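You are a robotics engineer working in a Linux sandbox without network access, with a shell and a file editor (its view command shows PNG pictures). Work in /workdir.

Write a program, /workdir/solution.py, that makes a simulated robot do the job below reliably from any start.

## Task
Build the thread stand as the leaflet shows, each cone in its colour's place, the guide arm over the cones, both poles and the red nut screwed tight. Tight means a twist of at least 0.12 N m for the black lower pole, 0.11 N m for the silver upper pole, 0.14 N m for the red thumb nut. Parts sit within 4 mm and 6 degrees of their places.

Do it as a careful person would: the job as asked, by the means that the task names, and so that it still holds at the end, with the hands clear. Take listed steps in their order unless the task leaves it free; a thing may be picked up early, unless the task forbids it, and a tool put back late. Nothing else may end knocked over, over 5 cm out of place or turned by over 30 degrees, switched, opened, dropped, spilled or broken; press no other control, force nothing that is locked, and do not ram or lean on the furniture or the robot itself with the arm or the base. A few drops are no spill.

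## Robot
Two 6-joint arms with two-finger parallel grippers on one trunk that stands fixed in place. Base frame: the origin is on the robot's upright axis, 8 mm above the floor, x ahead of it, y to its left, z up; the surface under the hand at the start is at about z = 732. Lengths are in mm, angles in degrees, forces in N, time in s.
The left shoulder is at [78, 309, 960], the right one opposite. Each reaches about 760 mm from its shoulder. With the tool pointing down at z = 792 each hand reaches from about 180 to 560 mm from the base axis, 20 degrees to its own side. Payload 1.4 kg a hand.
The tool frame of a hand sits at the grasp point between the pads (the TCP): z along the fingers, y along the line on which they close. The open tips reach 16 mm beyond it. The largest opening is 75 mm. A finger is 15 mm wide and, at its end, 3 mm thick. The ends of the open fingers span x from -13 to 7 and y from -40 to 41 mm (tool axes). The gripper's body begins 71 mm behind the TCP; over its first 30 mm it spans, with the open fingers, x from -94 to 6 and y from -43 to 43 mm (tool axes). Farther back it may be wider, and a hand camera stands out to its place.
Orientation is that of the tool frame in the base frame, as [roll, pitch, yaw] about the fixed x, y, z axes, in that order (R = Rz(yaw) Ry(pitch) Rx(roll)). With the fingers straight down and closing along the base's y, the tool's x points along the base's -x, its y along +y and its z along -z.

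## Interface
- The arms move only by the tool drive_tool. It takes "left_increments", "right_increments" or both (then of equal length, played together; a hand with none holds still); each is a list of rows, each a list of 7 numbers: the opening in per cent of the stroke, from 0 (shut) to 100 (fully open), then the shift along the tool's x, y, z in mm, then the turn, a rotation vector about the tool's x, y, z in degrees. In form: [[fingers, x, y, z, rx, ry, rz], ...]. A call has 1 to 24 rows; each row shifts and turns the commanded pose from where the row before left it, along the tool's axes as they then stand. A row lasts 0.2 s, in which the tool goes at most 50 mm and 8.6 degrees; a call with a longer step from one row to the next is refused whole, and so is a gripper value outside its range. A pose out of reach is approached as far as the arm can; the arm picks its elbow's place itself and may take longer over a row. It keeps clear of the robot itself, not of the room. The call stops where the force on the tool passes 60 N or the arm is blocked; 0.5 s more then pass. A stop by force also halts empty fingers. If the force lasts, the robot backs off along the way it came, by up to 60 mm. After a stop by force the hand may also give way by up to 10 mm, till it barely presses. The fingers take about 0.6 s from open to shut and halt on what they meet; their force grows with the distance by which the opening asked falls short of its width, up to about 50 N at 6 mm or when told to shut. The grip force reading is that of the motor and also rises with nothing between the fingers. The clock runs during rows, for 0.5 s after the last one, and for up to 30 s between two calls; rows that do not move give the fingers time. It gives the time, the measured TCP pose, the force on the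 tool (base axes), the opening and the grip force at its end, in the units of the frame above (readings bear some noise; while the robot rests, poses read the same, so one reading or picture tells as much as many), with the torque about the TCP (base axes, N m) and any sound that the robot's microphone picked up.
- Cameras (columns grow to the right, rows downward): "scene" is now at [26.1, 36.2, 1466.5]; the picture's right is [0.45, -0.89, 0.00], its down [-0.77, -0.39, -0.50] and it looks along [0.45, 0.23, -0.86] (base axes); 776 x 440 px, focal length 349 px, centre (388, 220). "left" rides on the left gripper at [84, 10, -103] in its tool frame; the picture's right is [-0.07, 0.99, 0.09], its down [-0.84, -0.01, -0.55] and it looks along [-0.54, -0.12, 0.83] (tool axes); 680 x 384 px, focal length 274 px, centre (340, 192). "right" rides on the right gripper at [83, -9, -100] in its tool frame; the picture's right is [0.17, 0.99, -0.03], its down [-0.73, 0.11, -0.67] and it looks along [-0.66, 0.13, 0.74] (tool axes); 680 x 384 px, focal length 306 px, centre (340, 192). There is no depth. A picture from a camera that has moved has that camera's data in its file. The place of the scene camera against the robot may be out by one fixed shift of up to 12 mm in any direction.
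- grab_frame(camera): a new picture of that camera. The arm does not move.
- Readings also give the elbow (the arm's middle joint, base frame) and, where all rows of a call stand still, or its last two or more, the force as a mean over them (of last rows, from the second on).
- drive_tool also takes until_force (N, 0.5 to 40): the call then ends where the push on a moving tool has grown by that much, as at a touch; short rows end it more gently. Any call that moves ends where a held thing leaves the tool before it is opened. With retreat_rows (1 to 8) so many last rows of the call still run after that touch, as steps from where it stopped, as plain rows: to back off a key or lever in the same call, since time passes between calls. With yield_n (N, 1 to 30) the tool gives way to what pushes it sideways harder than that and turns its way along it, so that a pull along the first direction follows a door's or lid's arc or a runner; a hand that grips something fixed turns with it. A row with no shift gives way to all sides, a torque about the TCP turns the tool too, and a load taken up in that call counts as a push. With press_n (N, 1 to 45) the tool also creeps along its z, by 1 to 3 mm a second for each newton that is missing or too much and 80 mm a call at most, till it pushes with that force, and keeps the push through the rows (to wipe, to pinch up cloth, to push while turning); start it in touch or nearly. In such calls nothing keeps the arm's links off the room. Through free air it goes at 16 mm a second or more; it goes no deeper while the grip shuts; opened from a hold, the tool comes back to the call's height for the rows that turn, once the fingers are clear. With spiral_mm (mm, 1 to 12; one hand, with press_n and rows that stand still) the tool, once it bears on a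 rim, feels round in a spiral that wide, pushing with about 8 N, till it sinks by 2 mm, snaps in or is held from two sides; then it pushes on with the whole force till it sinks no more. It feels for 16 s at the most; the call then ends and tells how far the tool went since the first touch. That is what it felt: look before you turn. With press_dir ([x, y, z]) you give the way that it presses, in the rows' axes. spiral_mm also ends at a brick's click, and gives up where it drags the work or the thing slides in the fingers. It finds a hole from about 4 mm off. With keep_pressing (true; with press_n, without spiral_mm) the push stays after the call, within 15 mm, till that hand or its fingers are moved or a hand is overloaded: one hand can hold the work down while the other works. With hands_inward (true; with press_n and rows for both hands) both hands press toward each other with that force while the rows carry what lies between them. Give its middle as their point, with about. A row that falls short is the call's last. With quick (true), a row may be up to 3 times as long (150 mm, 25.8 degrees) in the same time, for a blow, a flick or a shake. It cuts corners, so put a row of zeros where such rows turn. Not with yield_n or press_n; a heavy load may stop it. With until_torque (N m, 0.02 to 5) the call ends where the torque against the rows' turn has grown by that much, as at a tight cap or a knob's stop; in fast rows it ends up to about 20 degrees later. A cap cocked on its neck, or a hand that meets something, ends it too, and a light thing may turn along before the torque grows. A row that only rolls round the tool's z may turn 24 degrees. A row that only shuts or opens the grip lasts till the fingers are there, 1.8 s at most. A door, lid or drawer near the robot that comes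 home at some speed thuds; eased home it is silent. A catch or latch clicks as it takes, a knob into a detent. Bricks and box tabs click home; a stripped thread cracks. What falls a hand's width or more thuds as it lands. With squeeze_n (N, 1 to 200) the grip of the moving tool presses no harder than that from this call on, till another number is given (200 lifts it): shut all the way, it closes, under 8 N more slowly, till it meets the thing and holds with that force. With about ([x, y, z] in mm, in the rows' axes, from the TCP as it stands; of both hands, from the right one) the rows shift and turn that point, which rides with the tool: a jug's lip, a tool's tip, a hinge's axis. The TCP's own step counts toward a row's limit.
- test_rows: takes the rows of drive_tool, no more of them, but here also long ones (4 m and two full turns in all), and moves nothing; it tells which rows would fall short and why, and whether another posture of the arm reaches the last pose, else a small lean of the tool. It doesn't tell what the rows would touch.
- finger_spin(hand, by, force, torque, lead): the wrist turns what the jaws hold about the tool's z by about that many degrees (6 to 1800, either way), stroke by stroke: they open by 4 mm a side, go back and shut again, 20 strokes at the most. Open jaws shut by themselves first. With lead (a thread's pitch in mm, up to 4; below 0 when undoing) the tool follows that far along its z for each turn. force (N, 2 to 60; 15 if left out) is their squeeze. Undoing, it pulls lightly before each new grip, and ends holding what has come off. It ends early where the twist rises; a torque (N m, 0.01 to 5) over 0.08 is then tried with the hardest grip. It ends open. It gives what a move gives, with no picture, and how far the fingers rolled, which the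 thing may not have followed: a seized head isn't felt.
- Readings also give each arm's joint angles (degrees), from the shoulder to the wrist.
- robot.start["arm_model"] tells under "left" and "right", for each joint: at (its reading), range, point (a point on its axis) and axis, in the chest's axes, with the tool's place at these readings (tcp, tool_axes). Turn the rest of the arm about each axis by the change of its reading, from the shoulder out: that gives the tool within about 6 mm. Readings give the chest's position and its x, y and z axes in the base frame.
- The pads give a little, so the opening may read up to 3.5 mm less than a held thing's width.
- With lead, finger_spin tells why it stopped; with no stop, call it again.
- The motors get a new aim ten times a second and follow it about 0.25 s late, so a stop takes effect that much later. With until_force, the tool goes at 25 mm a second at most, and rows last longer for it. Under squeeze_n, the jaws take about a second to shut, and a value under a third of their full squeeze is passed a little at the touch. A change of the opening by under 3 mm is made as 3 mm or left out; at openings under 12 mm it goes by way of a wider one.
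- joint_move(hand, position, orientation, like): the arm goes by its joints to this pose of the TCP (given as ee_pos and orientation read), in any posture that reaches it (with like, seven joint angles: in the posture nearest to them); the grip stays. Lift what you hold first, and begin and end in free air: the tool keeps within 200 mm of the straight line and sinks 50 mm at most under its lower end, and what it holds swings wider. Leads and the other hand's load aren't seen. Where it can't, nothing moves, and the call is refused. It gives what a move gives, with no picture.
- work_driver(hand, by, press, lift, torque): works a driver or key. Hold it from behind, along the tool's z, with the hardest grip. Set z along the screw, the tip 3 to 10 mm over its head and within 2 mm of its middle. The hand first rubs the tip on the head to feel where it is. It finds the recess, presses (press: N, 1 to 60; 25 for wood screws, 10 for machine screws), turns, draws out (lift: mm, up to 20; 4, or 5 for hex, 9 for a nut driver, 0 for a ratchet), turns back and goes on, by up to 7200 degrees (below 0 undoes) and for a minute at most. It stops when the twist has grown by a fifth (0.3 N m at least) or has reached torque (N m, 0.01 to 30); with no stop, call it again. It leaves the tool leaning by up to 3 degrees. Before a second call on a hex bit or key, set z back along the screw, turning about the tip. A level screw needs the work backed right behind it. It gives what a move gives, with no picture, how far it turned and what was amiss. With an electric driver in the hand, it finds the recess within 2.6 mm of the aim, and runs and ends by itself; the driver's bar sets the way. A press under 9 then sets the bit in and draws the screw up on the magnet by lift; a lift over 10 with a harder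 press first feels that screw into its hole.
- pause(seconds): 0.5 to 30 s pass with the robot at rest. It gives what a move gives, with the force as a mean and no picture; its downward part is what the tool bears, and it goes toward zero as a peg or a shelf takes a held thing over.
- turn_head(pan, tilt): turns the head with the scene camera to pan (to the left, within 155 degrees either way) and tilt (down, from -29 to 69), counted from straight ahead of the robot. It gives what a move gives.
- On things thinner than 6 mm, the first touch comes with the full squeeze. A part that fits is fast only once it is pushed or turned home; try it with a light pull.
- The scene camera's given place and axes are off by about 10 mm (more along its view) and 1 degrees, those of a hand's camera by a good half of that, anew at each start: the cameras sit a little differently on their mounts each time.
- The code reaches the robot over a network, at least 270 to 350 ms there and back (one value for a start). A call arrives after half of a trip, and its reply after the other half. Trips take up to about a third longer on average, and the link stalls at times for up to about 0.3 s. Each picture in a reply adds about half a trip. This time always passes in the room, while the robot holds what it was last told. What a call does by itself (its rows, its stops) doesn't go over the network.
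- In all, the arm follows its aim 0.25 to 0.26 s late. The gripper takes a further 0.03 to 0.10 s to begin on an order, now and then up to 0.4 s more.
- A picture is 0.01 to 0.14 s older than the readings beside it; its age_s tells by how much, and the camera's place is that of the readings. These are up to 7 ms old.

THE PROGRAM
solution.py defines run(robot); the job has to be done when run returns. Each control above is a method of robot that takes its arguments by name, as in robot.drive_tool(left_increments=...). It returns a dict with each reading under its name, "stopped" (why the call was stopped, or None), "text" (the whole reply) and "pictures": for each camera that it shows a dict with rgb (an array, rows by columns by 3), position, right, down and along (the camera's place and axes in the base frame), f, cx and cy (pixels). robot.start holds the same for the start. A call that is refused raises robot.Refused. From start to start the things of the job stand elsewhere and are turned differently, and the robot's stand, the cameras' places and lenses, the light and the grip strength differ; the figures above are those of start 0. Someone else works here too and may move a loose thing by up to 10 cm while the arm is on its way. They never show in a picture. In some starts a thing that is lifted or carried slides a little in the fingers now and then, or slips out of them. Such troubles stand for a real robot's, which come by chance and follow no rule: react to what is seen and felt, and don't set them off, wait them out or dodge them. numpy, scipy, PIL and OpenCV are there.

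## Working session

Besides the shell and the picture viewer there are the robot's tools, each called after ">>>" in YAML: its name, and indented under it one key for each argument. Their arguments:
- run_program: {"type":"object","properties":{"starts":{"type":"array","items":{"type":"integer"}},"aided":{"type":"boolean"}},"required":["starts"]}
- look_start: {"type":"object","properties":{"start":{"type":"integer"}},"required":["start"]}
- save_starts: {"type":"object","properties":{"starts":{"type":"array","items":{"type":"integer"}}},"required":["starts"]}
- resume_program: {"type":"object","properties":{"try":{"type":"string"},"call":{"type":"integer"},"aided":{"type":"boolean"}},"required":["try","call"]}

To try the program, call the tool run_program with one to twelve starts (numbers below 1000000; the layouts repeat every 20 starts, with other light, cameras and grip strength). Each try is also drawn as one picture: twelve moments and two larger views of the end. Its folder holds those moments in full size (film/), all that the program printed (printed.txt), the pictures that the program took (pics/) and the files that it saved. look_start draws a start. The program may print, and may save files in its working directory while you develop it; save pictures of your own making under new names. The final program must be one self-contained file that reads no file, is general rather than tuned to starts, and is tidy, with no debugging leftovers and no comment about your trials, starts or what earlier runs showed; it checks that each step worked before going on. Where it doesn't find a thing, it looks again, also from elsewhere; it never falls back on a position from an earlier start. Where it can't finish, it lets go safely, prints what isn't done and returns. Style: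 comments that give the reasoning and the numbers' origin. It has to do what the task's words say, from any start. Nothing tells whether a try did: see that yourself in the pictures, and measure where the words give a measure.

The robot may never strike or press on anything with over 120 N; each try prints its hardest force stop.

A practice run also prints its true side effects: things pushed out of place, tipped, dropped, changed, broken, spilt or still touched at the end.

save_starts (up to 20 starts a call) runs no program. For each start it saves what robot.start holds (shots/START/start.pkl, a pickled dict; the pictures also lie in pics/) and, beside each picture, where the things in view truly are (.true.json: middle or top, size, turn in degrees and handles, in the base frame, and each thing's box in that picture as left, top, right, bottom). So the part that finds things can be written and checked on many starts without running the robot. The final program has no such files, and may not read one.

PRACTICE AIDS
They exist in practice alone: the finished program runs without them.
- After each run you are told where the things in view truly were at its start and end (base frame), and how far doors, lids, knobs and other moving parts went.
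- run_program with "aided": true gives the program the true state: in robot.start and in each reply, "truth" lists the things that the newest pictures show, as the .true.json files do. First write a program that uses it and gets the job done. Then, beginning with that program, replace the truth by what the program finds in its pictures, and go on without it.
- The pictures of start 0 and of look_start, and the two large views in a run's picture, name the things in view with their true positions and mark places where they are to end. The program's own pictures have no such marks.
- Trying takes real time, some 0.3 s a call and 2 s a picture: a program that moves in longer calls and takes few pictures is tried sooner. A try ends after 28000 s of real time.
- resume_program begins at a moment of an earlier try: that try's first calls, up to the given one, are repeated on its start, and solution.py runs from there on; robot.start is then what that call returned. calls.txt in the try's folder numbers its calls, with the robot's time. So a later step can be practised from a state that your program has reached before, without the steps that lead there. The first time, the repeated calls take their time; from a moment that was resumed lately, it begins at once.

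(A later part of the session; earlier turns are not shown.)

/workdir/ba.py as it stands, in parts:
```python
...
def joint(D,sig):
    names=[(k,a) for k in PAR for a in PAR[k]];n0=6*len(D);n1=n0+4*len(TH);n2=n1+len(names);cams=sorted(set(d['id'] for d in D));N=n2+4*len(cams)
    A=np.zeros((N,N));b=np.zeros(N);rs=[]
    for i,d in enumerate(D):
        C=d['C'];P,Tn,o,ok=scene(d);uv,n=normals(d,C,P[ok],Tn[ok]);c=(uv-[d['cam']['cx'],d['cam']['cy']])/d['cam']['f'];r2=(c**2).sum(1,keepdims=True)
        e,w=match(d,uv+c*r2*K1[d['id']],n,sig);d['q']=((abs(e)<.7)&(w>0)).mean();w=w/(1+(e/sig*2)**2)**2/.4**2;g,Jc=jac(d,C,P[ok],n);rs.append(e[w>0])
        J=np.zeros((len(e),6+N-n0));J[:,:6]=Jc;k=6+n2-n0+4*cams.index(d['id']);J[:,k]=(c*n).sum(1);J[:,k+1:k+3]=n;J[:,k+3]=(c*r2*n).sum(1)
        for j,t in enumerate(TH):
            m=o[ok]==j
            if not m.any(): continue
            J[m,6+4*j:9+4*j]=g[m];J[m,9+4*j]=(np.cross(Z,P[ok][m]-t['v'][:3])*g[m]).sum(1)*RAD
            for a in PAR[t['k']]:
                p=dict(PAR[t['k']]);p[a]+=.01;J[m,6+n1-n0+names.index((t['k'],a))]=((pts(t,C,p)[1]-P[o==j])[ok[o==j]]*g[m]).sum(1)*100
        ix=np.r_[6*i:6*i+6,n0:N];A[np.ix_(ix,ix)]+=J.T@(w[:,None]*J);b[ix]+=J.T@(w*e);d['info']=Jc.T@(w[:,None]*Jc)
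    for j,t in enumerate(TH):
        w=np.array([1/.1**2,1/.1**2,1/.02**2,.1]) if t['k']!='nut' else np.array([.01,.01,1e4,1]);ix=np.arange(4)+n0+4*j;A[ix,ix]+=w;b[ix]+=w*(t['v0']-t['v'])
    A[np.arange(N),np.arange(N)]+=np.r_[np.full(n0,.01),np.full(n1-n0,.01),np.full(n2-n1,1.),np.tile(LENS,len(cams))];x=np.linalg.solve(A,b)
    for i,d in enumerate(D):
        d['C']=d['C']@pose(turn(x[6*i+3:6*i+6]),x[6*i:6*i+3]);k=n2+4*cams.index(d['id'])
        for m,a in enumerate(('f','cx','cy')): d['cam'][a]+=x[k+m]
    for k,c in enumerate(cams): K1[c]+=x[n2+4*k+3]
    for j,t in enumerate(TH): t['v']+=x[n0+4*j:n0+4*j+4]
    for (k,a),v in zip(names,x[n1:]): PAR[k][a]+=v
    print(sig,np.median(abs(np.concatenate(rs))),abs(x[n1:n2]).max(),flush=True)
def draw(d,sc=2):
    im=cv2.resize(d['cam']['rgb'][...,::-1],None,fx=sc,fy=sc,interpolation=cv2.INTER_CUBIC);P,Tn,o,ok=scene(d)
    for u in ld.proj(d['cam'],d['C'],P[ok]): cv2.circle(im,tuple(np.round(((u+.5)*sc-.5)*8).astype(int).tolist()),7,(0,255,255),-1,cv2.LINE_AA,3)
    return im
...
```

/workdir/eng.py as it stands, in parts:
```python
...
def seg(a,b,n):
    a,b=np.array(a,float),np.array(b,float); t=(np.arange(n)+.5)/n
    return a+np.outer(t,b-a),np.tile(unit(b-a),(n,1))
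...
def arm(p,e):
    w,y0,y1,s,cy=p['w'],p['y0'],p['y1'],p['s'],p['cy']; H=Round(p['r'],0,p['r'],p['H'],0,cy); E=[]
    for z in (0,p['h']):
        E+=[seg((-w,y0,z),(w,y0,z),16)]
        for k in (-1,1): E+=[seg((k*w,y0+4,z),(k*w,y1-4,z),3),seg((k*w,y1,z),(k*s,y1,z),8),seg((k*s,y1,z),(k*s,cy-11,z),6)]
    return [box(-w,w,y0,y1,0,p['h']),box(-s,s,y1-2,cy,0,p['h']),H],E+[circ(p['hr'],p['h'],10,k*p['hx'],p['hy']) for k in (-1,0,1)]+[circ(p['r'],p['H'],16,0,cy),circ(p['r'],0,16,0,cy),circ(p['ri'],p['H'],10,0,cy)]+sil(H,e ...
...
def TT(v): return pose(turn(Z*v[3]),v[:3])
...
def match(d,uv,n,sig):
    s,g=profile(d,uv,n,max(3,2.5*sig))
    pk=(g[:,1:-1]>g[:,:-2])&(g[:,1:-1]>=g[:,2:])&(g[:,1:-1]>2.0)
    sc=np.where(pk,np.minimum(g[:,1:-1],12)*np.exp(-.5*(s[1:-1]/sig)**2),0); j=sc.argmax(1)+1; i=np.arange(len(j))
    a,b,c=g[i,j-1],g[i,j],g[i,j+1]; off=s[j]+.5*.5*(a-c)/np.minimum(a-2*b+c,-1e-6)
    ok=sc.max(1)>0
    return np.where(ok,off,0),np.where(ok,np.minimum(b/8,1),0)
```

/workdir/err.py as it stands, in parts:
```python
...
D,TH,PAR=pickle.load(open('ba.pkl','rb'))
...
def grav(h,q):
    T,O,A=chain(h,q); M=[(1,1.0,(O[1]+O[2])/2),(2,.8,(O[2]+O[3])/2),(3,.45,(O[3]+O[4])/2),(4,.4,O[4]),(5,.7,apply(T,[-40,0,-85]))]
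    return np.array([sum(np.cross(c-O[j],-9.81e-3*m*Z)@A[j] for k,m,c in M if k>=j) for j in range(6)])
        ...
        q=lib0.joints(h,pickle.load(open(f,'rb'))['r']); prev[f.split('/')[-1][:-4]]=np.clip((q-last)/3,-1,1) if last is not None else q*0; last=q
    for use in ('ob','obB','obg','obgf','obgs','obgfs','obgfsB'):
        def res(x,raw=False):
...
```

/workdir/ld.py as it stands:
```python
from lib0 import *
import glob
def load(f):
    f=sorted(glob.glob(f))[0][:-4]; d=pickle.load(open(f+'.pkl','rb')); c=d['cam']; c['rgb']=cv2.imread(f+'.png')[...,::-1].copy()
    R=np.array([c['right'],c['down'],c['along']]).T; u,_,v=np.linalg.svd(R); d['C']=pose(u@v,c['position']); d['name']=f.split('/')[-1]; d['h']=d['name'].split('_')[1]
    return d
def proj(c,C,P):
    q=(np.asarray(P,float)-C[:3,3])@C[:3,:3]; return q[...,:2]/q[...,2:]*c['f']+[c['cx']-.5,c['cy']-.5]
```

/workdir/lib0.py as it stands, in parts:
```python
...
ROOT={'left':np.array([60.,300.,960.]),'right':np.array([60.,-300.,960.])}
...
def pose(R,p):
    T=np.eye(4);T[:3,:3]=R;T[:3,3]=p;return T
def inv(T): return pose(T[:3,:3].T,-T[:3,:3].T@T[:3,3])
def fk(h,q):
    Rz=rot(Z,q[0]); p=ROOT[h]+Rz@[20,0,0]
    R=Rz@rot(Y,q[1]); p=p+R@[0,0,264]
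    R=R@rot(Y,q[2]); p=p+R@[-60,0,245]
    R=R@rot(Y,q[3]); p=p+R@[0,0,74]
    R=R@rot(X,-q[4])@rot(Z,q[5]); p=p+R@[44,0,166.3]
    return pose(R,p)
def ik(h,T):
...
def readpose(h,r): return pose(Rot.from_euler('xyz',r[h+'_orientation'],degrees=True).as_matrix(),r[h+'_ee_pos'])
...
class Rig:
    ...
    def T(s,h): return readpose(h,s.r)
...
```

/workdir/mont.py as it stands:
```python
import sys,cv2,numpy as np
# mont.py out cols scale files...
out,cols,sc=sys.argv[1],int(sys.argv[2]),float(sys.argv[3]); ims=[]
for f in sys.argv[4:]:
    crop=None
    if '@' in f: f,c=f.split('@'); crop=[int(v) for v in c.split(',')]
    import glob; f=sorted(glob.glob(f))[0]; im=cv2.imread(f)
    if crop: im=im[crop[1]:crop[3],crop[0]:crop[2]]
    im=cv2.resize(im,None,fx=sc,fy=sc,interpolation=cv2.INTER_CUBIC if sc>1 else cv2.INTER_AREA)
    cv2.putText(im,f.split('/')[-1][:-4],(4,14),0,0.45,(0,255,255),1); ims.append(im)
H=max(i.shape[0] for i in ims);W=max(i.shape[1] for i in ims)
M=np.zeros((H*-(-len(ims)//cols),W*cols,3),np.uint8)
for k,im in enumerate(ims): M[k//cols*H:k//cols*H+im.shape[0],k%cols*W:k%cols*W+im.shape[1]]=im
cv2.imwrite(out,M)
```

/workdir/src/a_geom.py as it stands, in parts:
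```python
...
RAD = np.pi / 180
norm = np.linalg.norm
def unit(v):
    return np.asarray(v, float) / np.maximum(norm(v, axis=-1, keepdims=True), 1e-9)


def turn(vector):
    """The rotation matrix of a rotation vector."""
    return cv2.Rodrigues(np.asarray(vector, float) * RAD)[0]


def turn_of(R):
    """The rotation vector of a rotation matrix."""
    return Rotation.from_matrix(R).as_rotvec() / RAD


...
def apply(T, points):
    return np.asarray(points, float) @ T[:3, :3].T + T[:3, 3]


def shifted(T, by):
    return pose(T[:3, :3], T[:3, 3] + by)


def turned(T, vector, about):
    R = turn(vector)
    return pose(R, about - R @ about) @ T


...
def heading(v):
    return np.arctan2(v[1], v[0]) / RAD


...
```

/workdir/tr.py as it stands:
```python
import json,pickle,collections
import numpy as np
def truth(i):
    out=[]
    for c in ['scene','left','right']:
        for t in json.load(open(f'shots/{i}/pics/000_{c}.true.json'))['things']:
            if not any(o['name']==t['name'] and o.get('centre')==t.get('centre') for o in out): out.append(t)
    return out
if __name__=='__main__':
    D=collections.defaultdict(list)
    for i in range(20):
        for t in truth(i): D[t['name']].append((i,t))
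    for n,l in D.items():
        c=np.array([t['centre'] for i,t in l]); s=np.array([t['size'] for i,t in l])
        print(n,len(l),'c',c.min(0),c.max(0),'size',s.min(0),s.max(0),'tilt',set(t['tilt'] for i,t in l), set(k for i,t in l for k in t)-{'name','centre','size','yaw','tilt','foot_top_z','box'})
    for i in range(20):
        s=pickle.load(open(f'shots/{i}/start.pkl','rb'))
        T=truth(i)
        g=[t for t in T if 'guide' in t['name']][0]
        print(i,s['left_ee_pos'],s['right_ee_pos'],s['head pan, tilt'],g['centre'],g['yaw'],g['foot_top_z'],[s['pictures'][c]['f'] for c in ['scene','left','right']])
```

```bash
cd /workdir; ls v/o_* | tr '\n' ' '; python3 - <<'E'
from ld import *
# triangulate a few finger points from the gaps
for s in (0,20,40):
  for h,fs in (('left',('000','002','004')),('right',('006','008','010'))):
    A=[];b=[]
    for f in fs:
        d=load(f'runs/005_start{s}/d/{f}*');g=d['r'][h+'_finger_gap'];M=inv(readpose(h,d['r']))@d['C'];m=d['cam']['rgb'].max(2)<90
        for sg in (-1,1):
            u=proj(d['cam'],M,[0,sg*g/2,16]);y0,x0=int(u[1])-25,int(u[0])-22
            if g<20: continue
            ys,xs=np.nonzero(m[y0:y0+60,x0:x0+45]);y=ys.min();uv=np.array([xs[ys<=y+1].mean()+x0,y+y0-.5])
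            r=M[:3,:3]@np.r_[(uv-[339.5,191.5])/d['cam']['f'],1];r/=np.linalg.norm(r);Pm=np.eye(3)-np.outer(r,r)
            A.append(Pm@np.c_[np.eye(3),[0,sg,0]]);b.append(Pm@(M[:3,3]-[0,sg*g/2,0]))
    print(s,h,M[:3,3],np.linalg.lstsq(np.vstack(A),np.hstack(b))[0])
o=[]
for f in ('005_start20/d/000','005_start40/d/006'):
    im=cv2.imread(glob.glob(f'runs/{f}*.png')[0])[110:384,90:600]; o.append(cv2.resize((255*np.clip(im/120.,0,1)**.7).astype(np.uint8),None,fx=1.8,fy=1.8,interpolation=cv2.INTER_CUBIC))
cv2.imwrite('v/b.png',np.hstack(o))
E
C=440,100,960,540; python3 mont.py v/a.png 4 0.85 v/o_110*.png@$C v/o_113*.png@$C v/o_115*.png@$C v/o_119*.png@$C v/o_124*.png@$C v/o_133*.png@440,0,960,440 v/o_136*.png@$C v/o_140*.png@$C
```

```text
v/o_106_right_close.png v/o_107_right_close.png v/o_108_right_close.png v/o_112_right_close.png v/o_113_right_close.png v/o_114_right_close.png v/o_115_right_close.png v/o_116_right_close.png v/o_117_right_close.png v/o_118_right_close.png v/o_119_right_close.png v/o_120_right_close.png v/o_121_right_close.png v/o_122_left_close.png v/o_125_left_close.png v/o_126_left_close.png v/o_129_left_close.png v/o_130_left_close.png v/o_132_left_close.png v/o_137_left_close.png v/o_138_left_close.png v/o_139_left_close.png v/o_140_left_close.png v/o_141_left_close.png 0 left [  84.34    9.98 -102.28] [ 7.05  2.33 14.    1.66]
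0 right [ 83.37  -9.06 -99.21] [ 9.79 -2.53 14.19  1.8 ]
20 left [ 83.27   5.95 -99.78] [ 9.21 -0.15 19.03  1.67]
20 right [  83.61   -9.4  -103.22] [10.11 -3.28 10.34  1.5 ]
40 left [ 82.35   4.3  -99.04] [ 5.34  0.31 21.25  1.7 ]
40 right [  78.48   -3.02 -100.48] [ 6.5  -6.93 16.47  1.58]Traceback (most recent call last):
  File "/workdir/mont.py", line 7, in <module>
    import glob; f=sorted(glob.glob(f))[0]; im=cv2.imread(f)
                   ~~~~~~~~~~~~~~~~~~~~^^^
IndexError: list index out of range
```

View /workdir/v/b.png

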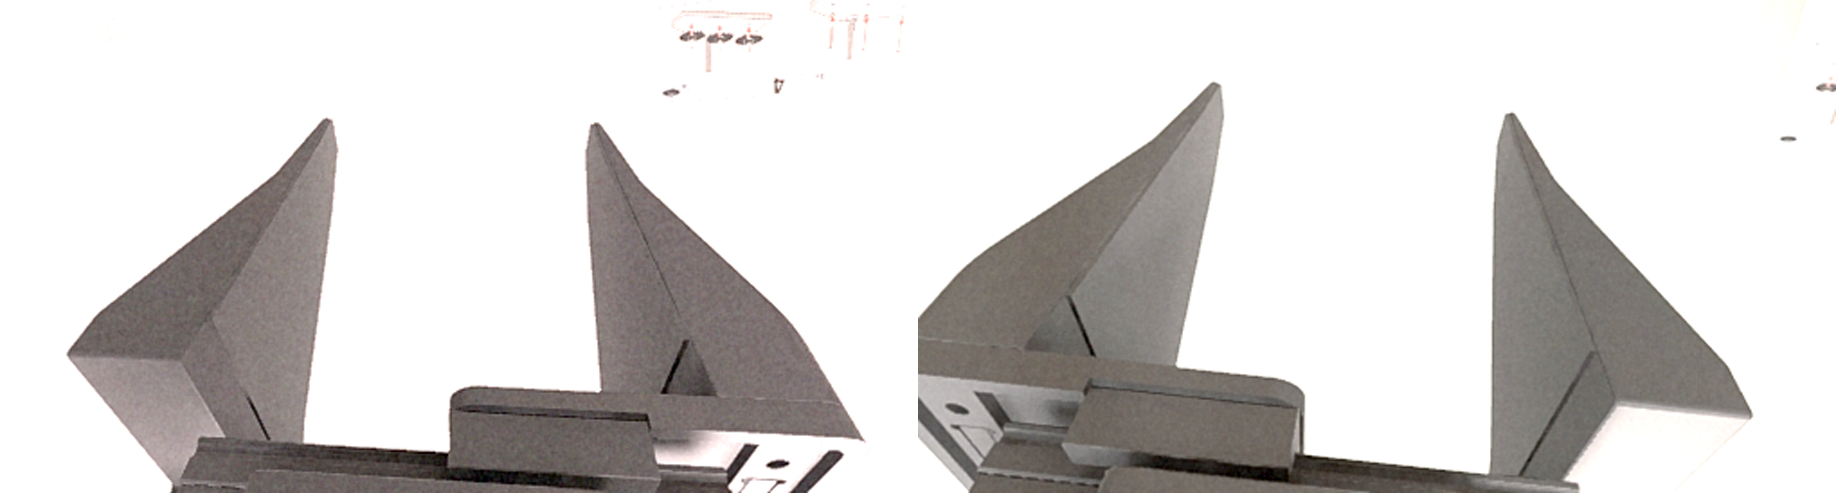

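```bash
cd /workdir; cat > ff.py <<'E'
from eng import *
import lib0,glob
from scipy.optimize import least_squares
CO={(0,'left'):[-1.3,-2.3,.3],(0,'right'):[-4.1,2.5,.1],(20,'left'):[-3.5,.15,-4.7],(20,'right'):[-4.4,3.3,4],(40,'left'):[.4,-.3,-7],(40,'right'):[-.8,6.9,-2.2]}
D=[]
for s in (0,20,40):
    for f in sorted(glob.glob(f'runs/005_start{s}/d/*fing.pkl')):
        d=ld.load(f);d['g']=d['r'][d['h']+'_finger_gap']
        if d['g']<15: continue
        d['M']=inv(lib0.readpose(d['h'],d['r']))@d['C'];d['k']=list(CO).index((s,d['h']));d['img']=cv2.GaussianBlur(d['cam']['rgb'].astype(np.float32),(0,0),.6)/10;D.append(d)
V0=np.array([(6,21,-45),(6,9,-8),(5.7,3,14.3),(5.7,0.3,14.3),(-2,0,15),(-15,0,0),(-33,0,-22),(-48,0,-35)],float);NS=[10,8,2,4,6,8,5]
def pts(x,d):
    V=V0+x[:24].reshape(-1,3);c=x[24+6*d['k']:30+6*d['k']];M=pose(turn(c[3:])@d['M'][:3,:3],d['M'][:3,3]+c[:3]+list(CO.values())[d['k']])
    E=[seg((V[i]+[0,d['g']/2,0])*[1,s,1],(V[i+1]+[0,d['g']/2,0])*[1,s,1],NS[i]) for s in (-1,1) for i in range(7 if d['g']>30 else 3)];P=np.vstack([e[0] for e in E]);T=np.vstack([e[1] for e in E])
    uv=ld.proj(d['cam'],M,P);t=unit(ld.proj(d['cam'],M,P+.1*T)-uv);return uv,np.stack([t[:,1],-t[:,0]],1)
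x=np.zeros(60)
for sig in (10,8,5,3,2,1,1):
    for d in D:
        uv,n=pts(x,d);e,w=match(d,uv,n,sig);d['m']=(uv+n*e[:,None],n,w*(w>.5))
    def res(x,raw=0):
        r=np.concatenate([((pts(x,d)[0]-d['m'][0])*d['m'][1]).sum(1)*d['m'][2] for d in D])
        return r if raw else np.r_[r/.5,x[:24]/8,(x[24:].reshape(6,6)/[.7,.7,.7,.3,.3,.3]).ravel()]
    x=least_squares(res,x,loss='soft_l1',max_nfev=15).x;print(sig,np.median(abs(res(x,1))),np.percentile(abs(res(x,1)),95))
print(V0+x[:24].reshape(-1,3));print(x[24:].reshape(6,6))
E
time OMP_NUM_THREADS=1 python3 ff.py
python3 - <<'E'
s=open('/workdir/err.py').read()
s=s.replace("for use in ('ob','obB','obg','obgf','obgs','obgfs','obgfsB')","for use in ('obgB',)")
s+='''        print(x[:6],x[12:24])
    for f in sorted(glob.glob(f'runs/005_start{cid[0]}/d/*_{h}_*.pkl')):
        q=lib0.ik(h,lib0.readpose(h,pickle.load(open(f,'rb'))['r']))
        OUT[f]=turned(shifted(np.eye(4),x[18:21]),x[21:24],lib0.ROOT[h])@lib0.fk(h,q+x[:6]+x[12:18]*grav(h,q))@pose(turn(x[9:12])@M[:3,:3],M[:3,3]+x[6:9])
pickle.dump(OUT,open('poses.pkl','wb'))
'''
open('/workdir/err2.py','w').write('OUT={}\n'+s)
E
OMP_NUM_THREADS=1 python3 err2.py | grep -v raw
cat > ba2.py <<'E'
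import ba,eng
from ba import *
D0,TH0,P0=pickle.load(open('ba.pkl','rb'));OUT=pickle.load(open('poses.pkl','rb'))
for t,u in zip(TH,TH0): t['v']=u['v']
for k in PAR: PAR[k].update(P0[k])
PAR['centre'].update(R1=19,h=15,r=16);PAR['eyelet'].update(H=13.5,h=4.5,ri=2.5)
D=[];ba.K1={}
for s in (0,20,40):
    L=[dict(ld.load(f),f=f) for f in sorted(glob.glob(f'runs/005_start{s}/d/*.pkl')) if 'fing' not in f and 'scene' not in f]
    for h in ('left','right'):
        M=np.percentile([d['cam']['rgb'].max(2) for d in L if d['h']==h],75,axis=0)<95;M=cv2.dilate(M.astype(np.uint8),np.ones((9,9)))>0;ba.K1[s,h]=0
        M=np.maximum.accumulate(M*(np.arange(384)>100)[:,None],0)
        for i,d in enumerate(L):
            if d['h']==h and ('close' in d['name'] or i%6==0): d['mask']=M;d['id']=(s,h);d['C']=OUT[d['f']];d['Ck']=d['C'].copy();d['img']=cv2.GaussianBlur(d['cam']['rgb'].astype(np.float32),(0,0),.6)/3;D.append(d)
ba.LENS=[1e6]*4
for sig in (3,2,2,1.5,1.5,1,1,1,1): joint(D,sig)
for k in PAR: print(k,{a:round(float(v),2) for a,v in PAR[k].items()})
print([ (t['k'],apply(inv(TT(TH[1]['v'])),t['v'][:3])) for t in TH[3:9]])
for d in D:
    if d['id'][0]==0 and 'close' in d['name']: cv2.imwrite('v/o_'+d['name']+'.png',draw(d,4))
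E
python3 - <<'E'
s=open('/workdir/ba.py').read()
s=s.replace("d['info']=Jc.T@(w[:,None]*Jc)","d['info']=Jc.T@(w[:,None]*Jc)\n        if 'Ck' in d:\n            E_=inv(C)@d['Ck'];ix=np.arange(6)+6*i;w=np.array([2,2,2,100,100,100]);A[ix,ix]+=w;b[ix]+=w*np.r_[E_[:3,3],turn_of(E_[:3,:3])]")
open('/workdir/ba.py','w').write(s)
E
time OMP_NUM_THREADS=1 python3 ba2.py
python3 mont.py v/a.png 5 1 v/o_110*.png@1150,300,1500,650 v/o_113*.png@1200,530,1550,880 v/o_115*.png@1060,430,1410,780 v/o_119*.png@1000,130,1350,480 v/o_120*.png@1250,230,1600,580 v/o_124*.png@1320,500,1670,850 v/o_133*.png@1420,0,1770,350 v/o_133*.png@1420,450,1770,800 v/o_136*.png@1370,500,1720,850 v/o_140*.png@1330,390,1680,740
```

```text
10 0.1950404671008922 0.5630635428729237
8 0.2528487512565996 1.5895619464616468
5 0.1835055431884972 0.5248625943831352
3 0.18076467997324086 0.5260823242415835
2 0.1793919234672866 0.5274159204418044
1 0.18054378854457143 0.5267671081240577
1 0.17985564635909052 0.5208156993064345
[[  5.27  21.46 -44.81]
 [  5.33   7.69 -12.15]
 [  5.39   2.74  15.3 ]
 [  5.09   0.19  14.7 ]
 [ -5.26   0.15  14.83]
 [-17.81   0.17   0.97]
 [-36.24   1.42 -19.22]
 [-49.24   2.29 -33.7 ]]
[[ 1.87 -1.51  1.01 -0.35 -0.78 -0.46]
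 [-0.76 -1.11  0.18 -0.28  0.25 -0.22]
 [-0.42  0.65 -0.36  0.16  0.22  0.32]
 [ 0.72 -1.17 -0.31 -0.29 -0.14 -0.31]
 [-0.02  0.05  0.47  0.08 -0.05 -0.26]
 [-0.18  0.5  -0.9   0.36  0.28 -0.12]]
   obgB res [0.4  0.97 0.29 0.05 0.06 0.16]
[ 0.35  0.38  0.72  1.54 -3.66  1.86] [ 0.    0.04 -0.01  0.33  1.21  3.18  9.06  4.79 -2.09  0.01 -1.13  0.35]
   obgB res [0.57 1.11 0.45 0.07 0.12 0.17]
[-0.39  0.53 -0.78  4.6   2.43  1.01] [ 0.    0.05  0.03  0.49  1.82  2.3  15.56 -2.94 -6.73 -0.05 -0.81 -0.39]
   obgB res [0.51 1.01 0.35 0.06 0.07 0.15]
[ 0.35  0.33  0.42  1.46 -3.66  2.19] [ 0.    0.04  0.06  0.44  1.22 -0.59  9.25  4.72 -1.96  0.03 -1.06  0.35]
   obgB res [0.56 0.72 0.59 0.08 0.09 0.19]
[-0.42  0.35 -0.7   4.56  2.46  1.09] [ 0.    0.05  0.03  0.53  1.7   0.42 15.74 -2.74 -6.22 -0.06 -0.73 -0.42]
   obgB res [0.43 1.24 0.44 0.07 0.05 0.12]
[ 0.36  0.37  0.58  1.53 -3.61  1.68] [ 0.    0.04  0.03  0.15  1.11 -1.45  9.23  4.68 -2.18 -0.01 -1.11  0.36]
   obgB res [0.65 1.05 0.59 0.08 0.09 0.15]
[-0.42  0.57 -0.56  4.49  2.43  1.06] [ 0.    0.05 -0.01  0.53  1.71 -1.07 15.38 -2.9  -5.09 -0.02 -0.76 -0.42]
3 0.7413286864757538 3.0954038051338846
2 0.3142692744731903 2.7109849284675116
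2 0.23839271068572998 1.3641194386325846
1.5 0.20723386853933334 0.5276740429926656
1.5 0.20005208626389503 0.3639461414171945
1 0.19814354181289673 0.2102594179312904
1 0.19530324637889862 0.16074319691924105
1 0.19342365860939026 0.14143868401171295
1 0.1923166885972023 0.10907332713133785
foot {'w': 129.16, 'y0': -68.86, 'y1': 10.57, 'w2': 28.73, 'y2': 67.94, 'h': 18.62, 'z0': 0.23, 'hr': 3.58, 'hx': 84.2, 'hy': -27.54, 'sy': 45.93, 'b0': 12.99, 'b1': 10.41, 'bh': 28.24, 'sr': 3.19, 'sh': 39.83}
rack {'w': 100.4, 'd': 98.01, 'h': 20.6, 'x0': -88.91, 'x1': 41.19, 'y0': -15.66, 'y1': 11.19, 'h2': 45.31, 'hr': 4.28, 'hx': -23.85, 'hd': 47.85, 'hy': -69.24}
arm {'w': 97.6, 'y0': -47.43, 'y1': -26.23, 's': 7.54, 'cy': 36.8, 'r': 10.3, 'H': 18.29, 'h': 4.27, 'hr': 4.29, 'hx': 84.23, 'hy': -36.75, 'ri': 3.82}
dish {'R': 37.01, 'h': 3.48, 'r': 10.06, 'H': 16.32, 'ri': 3.95}
centre {'R': 20.19, 'R1': 17.1, 'h': 23.68, 'r': 14.98, 'H': 28.37, 'ri': 3.78}
cone {'r0': 25.0, 'r1': 27.54, 'z1': 9.59, 'r2': 21.45, 'z2': 93.21, 'r3': 13.76, 'z3': 97.97, 'r4': 13.0, 'H': 104.79, 'ri': 10.39}
eyelet {'r': 3.81, 'h': 4.1, 'R': 6.86, 'H': 13.36, 'ri': 2.45}
spindle {'r': 3.68, 'H': 103.68}
black {'R': 8.23, 'h': 118.75, 'r': 3.65, 'H': 129.2}
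silver {'R': 7.49, 'h': 99.23, 'r': 3.66, 'H': 127.39}
nut {'R': 14.47, 'z0': 5.09, 'H': 15.52, 'ri': 3.64}
[('black', array([-57.61,  56.83,  21.03])), ('silver', array([29.39, 50.48, 20.99])), ('nut', array([ 56.9 , -34.94,  21.  ])), ('spindle', array([-71.65,  -2.36,   7.5 ])), ('spindle', array([-23.92,  -2.29,   7.49])), ('spindle', array([23.89, -2.3 ,  7.5 ]))]
real	0m24.616s
user	0m24.030s
sys	0m0.131s

real	1m19.400s
user	1m17.551s
sys	0m0.822s
```

View /workdir/v/a.png

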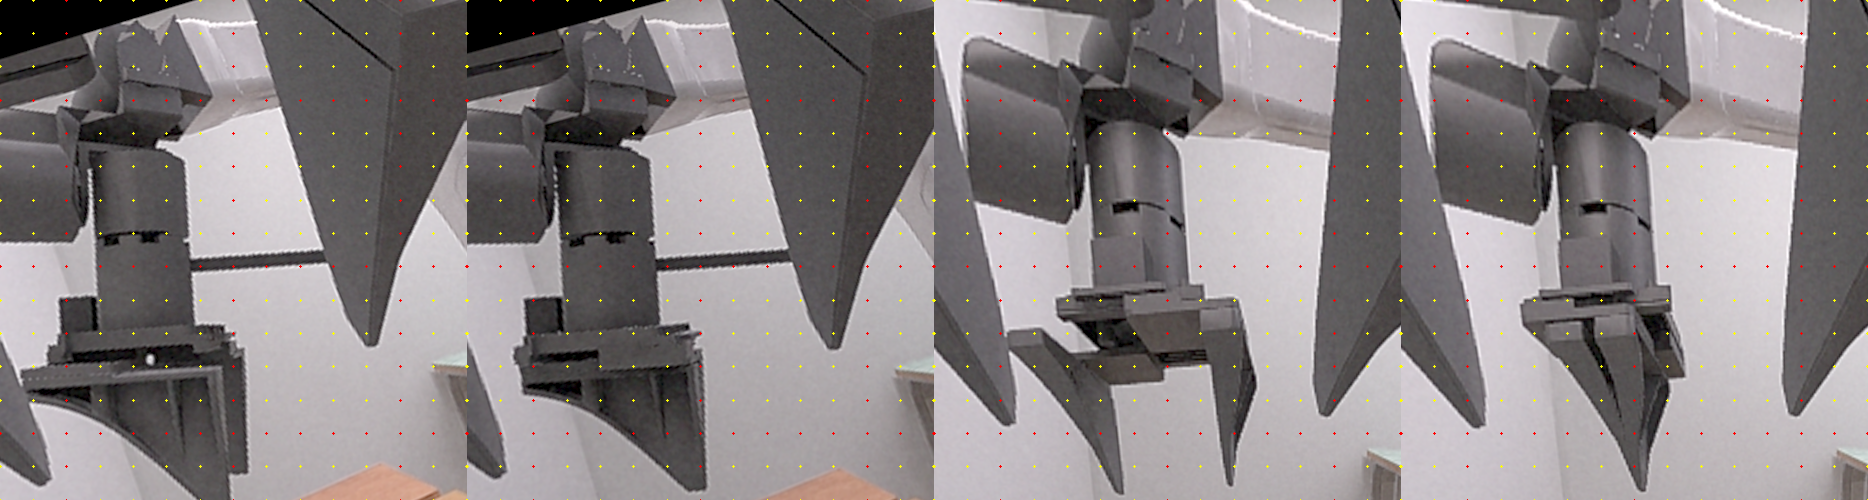

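```bash
cd /workdir
python3 mont.py v/a.png 2 1 runs/005_start40/d/013*.png runs/005_start40/d/015*.png; python3 mont.py v/b.png 3 3 shots/16/pics/000_scene.png@550,130,730,290 shots/18/pics/000_scene.png@596,130,776,290 runs/006_start0/d/010*.png@250,130,430,290
```

```text
(no output)
```

View /workdir/v/a.png

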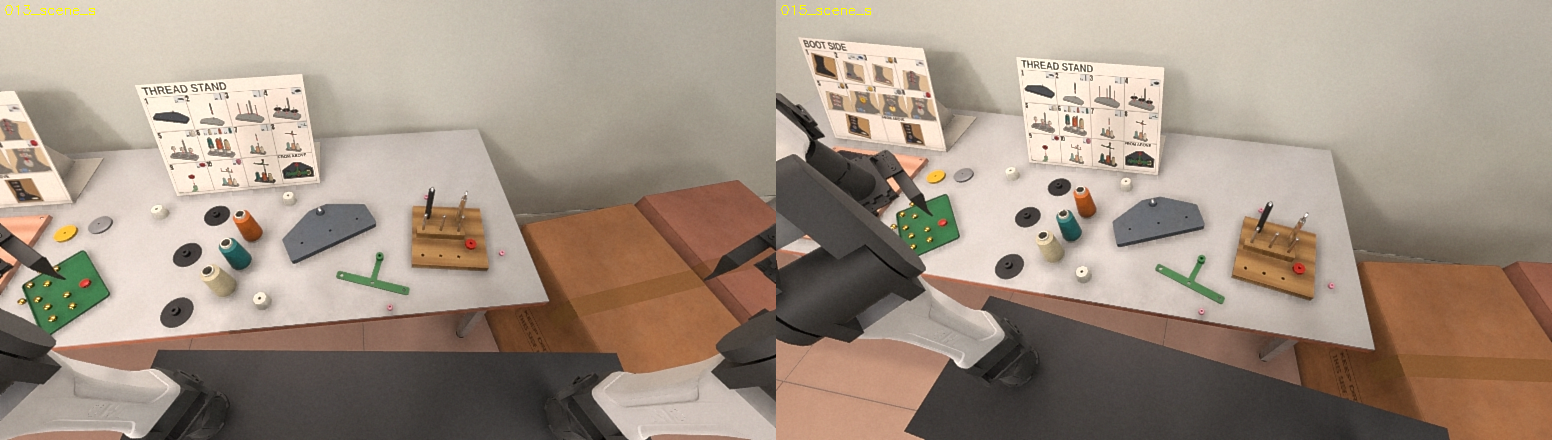

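View /workdir/v/b.png

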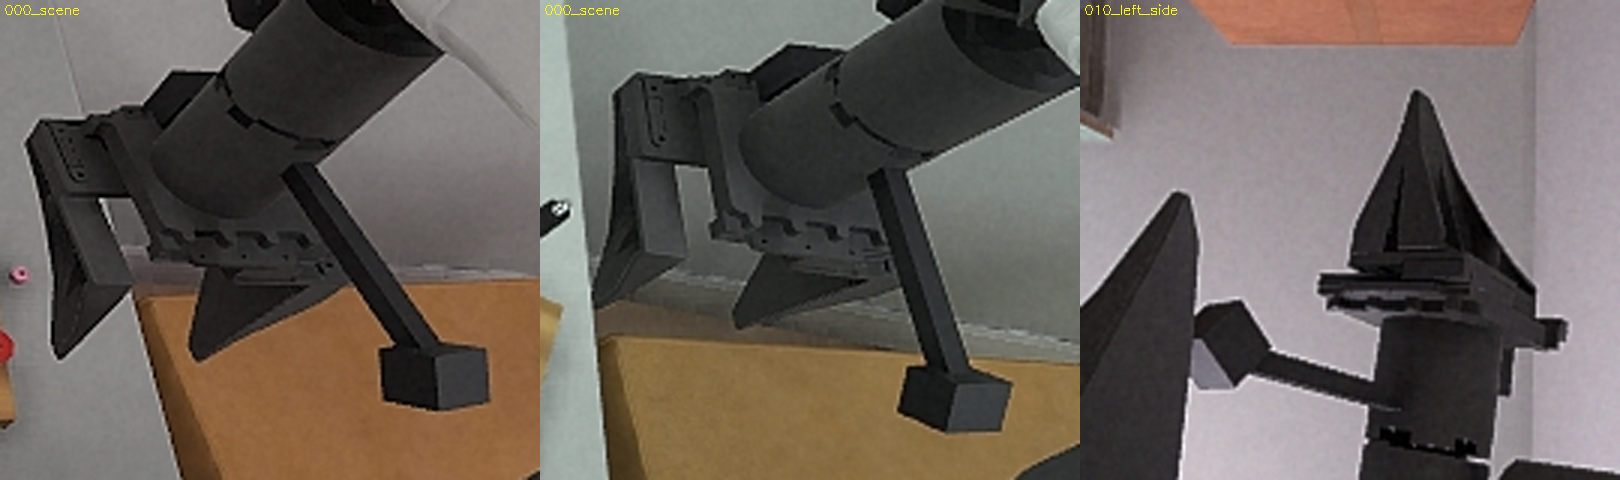

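```bash
cd /workdir; cat > lf.py <<'E'
from eng import *
import pickle,glob
from scipy.optimize import least_squares
OUT=pickle.load(open('poses.pkl','rb'))
# leaflet plane by SIFT triangulation
sift=cv2.SIFT_create();L=[]
for f in sorted(OUT):
    if 'start0' in f and 'left' in f and ('rnd' in f or '000' in f):
        d=ld.load(f);d['C']=OUT[f];u=ld.proj(d['cam'],d['C'],[740,400,850])
        if 0<u[0]<680 and 0<u[1]<384: d['k'],d['d']=sift.detectAndCompute(d['cam']['rgb'],None);L.append(d)
P=[]
for a,b in itertools.combinations(L,2):
    if norm(a['C'][:3,3]-b['C'][:3,3])<100: continue
    for m,n in cv2.BFMatcher().knnMatch(a['d'],b['d'],k=2):
        if m.distance<.7*n.distance:
            r=[unit(d['C'][:3,:3]@np.r_[(np.array(k.pt)-.25-[339.5,191.5])/d['cam']['f'],1]) for d,k in ((a,a['k'][m.queryIdx]),(b,b['k'][m.trainIdx]))]
            t,e=np.linalg.lstsq(np.c_[r[0],-r[1]],b['C'][:3,3]-a['C'][:3,3])[:2];p=a['C'][:3,3]+t[0]*r[0]
            if e<1 and p[0]>660 and 750<p[2]<1050 and 200<p[1]<620: P.append(p)
P=np.array(P)
for it in range(5):
    c=P.mean(0);n=np.linalg.svd(P-c,full_matrices=False)[2][2];e=(P-c)@n;P=P[abs(e)<2*e.std()]
n*=-np.sign(n[0]);u=unit(np.cross(Z,n));v=np.cross(n,u);o=c-v*(c[2]-731.7)/v[2];print(len(P),e.std(),n,'lean',np.arcsin(n[2])/RAD,'yaw',heading(u),o)
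U,V=np.meshgrid(np.arange(-260,260,.5),np.arange(360,-20,-.5));W=o+U[...,None]*u+V[...,None]*v;S=[]
for d in L:
    im=cv2.remap(d['cam']['rgb'][...,::-1],ld.proj(d['cam'],d['C'],W).astype(np.float32),None,cv2.INTER_LINEAR).astype(np.float32)
    ok=cv2.erode(cv2.morphologyEx((im.max(2)>90).astype(np.uint8),cv2.MORPH_CLOSE,np.ones((9,9))),np.ones((3,3)));S.append(im.astype(np.uint8))
im=np.sort(np.array(S),0)[int(len(S)*.85)].copy()
for a in range(-260,260,20):
    for b in range(0,360,20): cv2.circle(im,(2*a+520,720-2*b),1,(255,0,0) if a%100 and b%100 else (0,0,255),-1)
cv2.imwrite('v/a.png',im)
d=ld.load('runs/005_start40/d/015*')
for uv in ((213,296),(128,431),(700,438)):
    r=d['C'][:3,:3]@np.r_[(np.array(uv)-[387.5,219.5])/d['cam']['f'],1];print(d['C'][:3,3]+r*(893-d['C'][2,3])/r[2])
E
python3 lf.py; python3 - <<'E'
from tr import *
import cv2,glob
np.set_printoptions(precision=2,suppress=True,linewidth=170)
S=collections.defaultdict(list)
for i in [int(p.split('/')[1]) for p in glob.glob('shots/*')]:
  for cam in ('scene','left','right'):
    im=cv2.imread(f'shots/{i}/pics/000_{cam}.png')[...,::-1].astype(float)+4
    for t in json.load(open(f'shots/{i}/pics/000_{cam}.true.json'))['things']:
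        if 'box' not in t or 'spindle' in t['name']: continue
        l,u,r,b=t['box']
        if min(l,u)<12 or r-l<4 or b-u<4: continue
        ar=im[u-12:b+12,l-12:r+12].reshape(-1,3);ar=ar[(ar.min(1)>90)&(ar.max(1)/ar.min(1)<1.25)]
        if len(ar)<300: continue
        w=np.median(ar,0);p=np.log(im[u:b,l:r].reshape(-1,3)/w);f=np.c_[p.mean(1),p[:,0]-p[:,1],p[:,2]-p[:,1]];n=t['name']
        key={'teal':-f[:,1],'oran':f[:,1],'crea':-f[:,2],'gree':-f[:,1],'pink':f[:,1]+f[:,2],'whit':f[:,0],'blac':-f[:,0]}[n[:4]]
        o=np.argsort(-key);k=.08 if n[:4] in('gree','whit','pink') else .2;S[n].append(np.median(f[o[int(len(o)*k*.5):int(len(o)*k*1.5)+1]],0))
for n,v in S.items(): print(n,len(v),*np.percentile(v,[10,50,90],axis=0))
E
```

```text
1059 3.7319510525496846 [-0.86 -0.11  0.5 ] lean 30.19075022557443 yaw -82.50734402796118 [676.08 368.86 731.7 ]
[159.49 417.23 893.  ]
[-69.98 418.97 893.  ]
[ 152.96 -453.57  893.  ]
black cone dish 152 [-1.38 -0.   -0.02] [-1.22  0.02  0.01] [-1.03  0.04  0.02]
white cone centre 169 [ 0.15 -0.   -0.04] [ 0.28  0.01 -0.02] [ 0.42  0.03 -0.  ]
teal thread cone 59 [-1.18 -0.95 -0.04] [-0.95 -0.81  0.01] [-0.81 -0.64  0.07]
cream thread cone 55 [-0.42  0.04 -0.18] [-0.24  0.06 -0.15] [-0.07  0.08 -0.12]
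orange thread cone 56 [-1.02  0.56 -0.97] [-0.88  0.63 -0.72] [-0.68  0.7  -0.47]
green guide arm 58 [-0.72 -0.68 -0.43] [-0.58 -0.5  -0.35] [-0.47 -0.42 -0.3 ]
pink thread eyelet 128 [-0.74  0.35  0.08] [-0.41  0.42  0.14] [-0.19  0.52  0.2 ]
black lower pole 7 [-1.68  0.08 -0.06] [-1.55  0.11 -0.04] [-1.5   0.12 -0.02]
```

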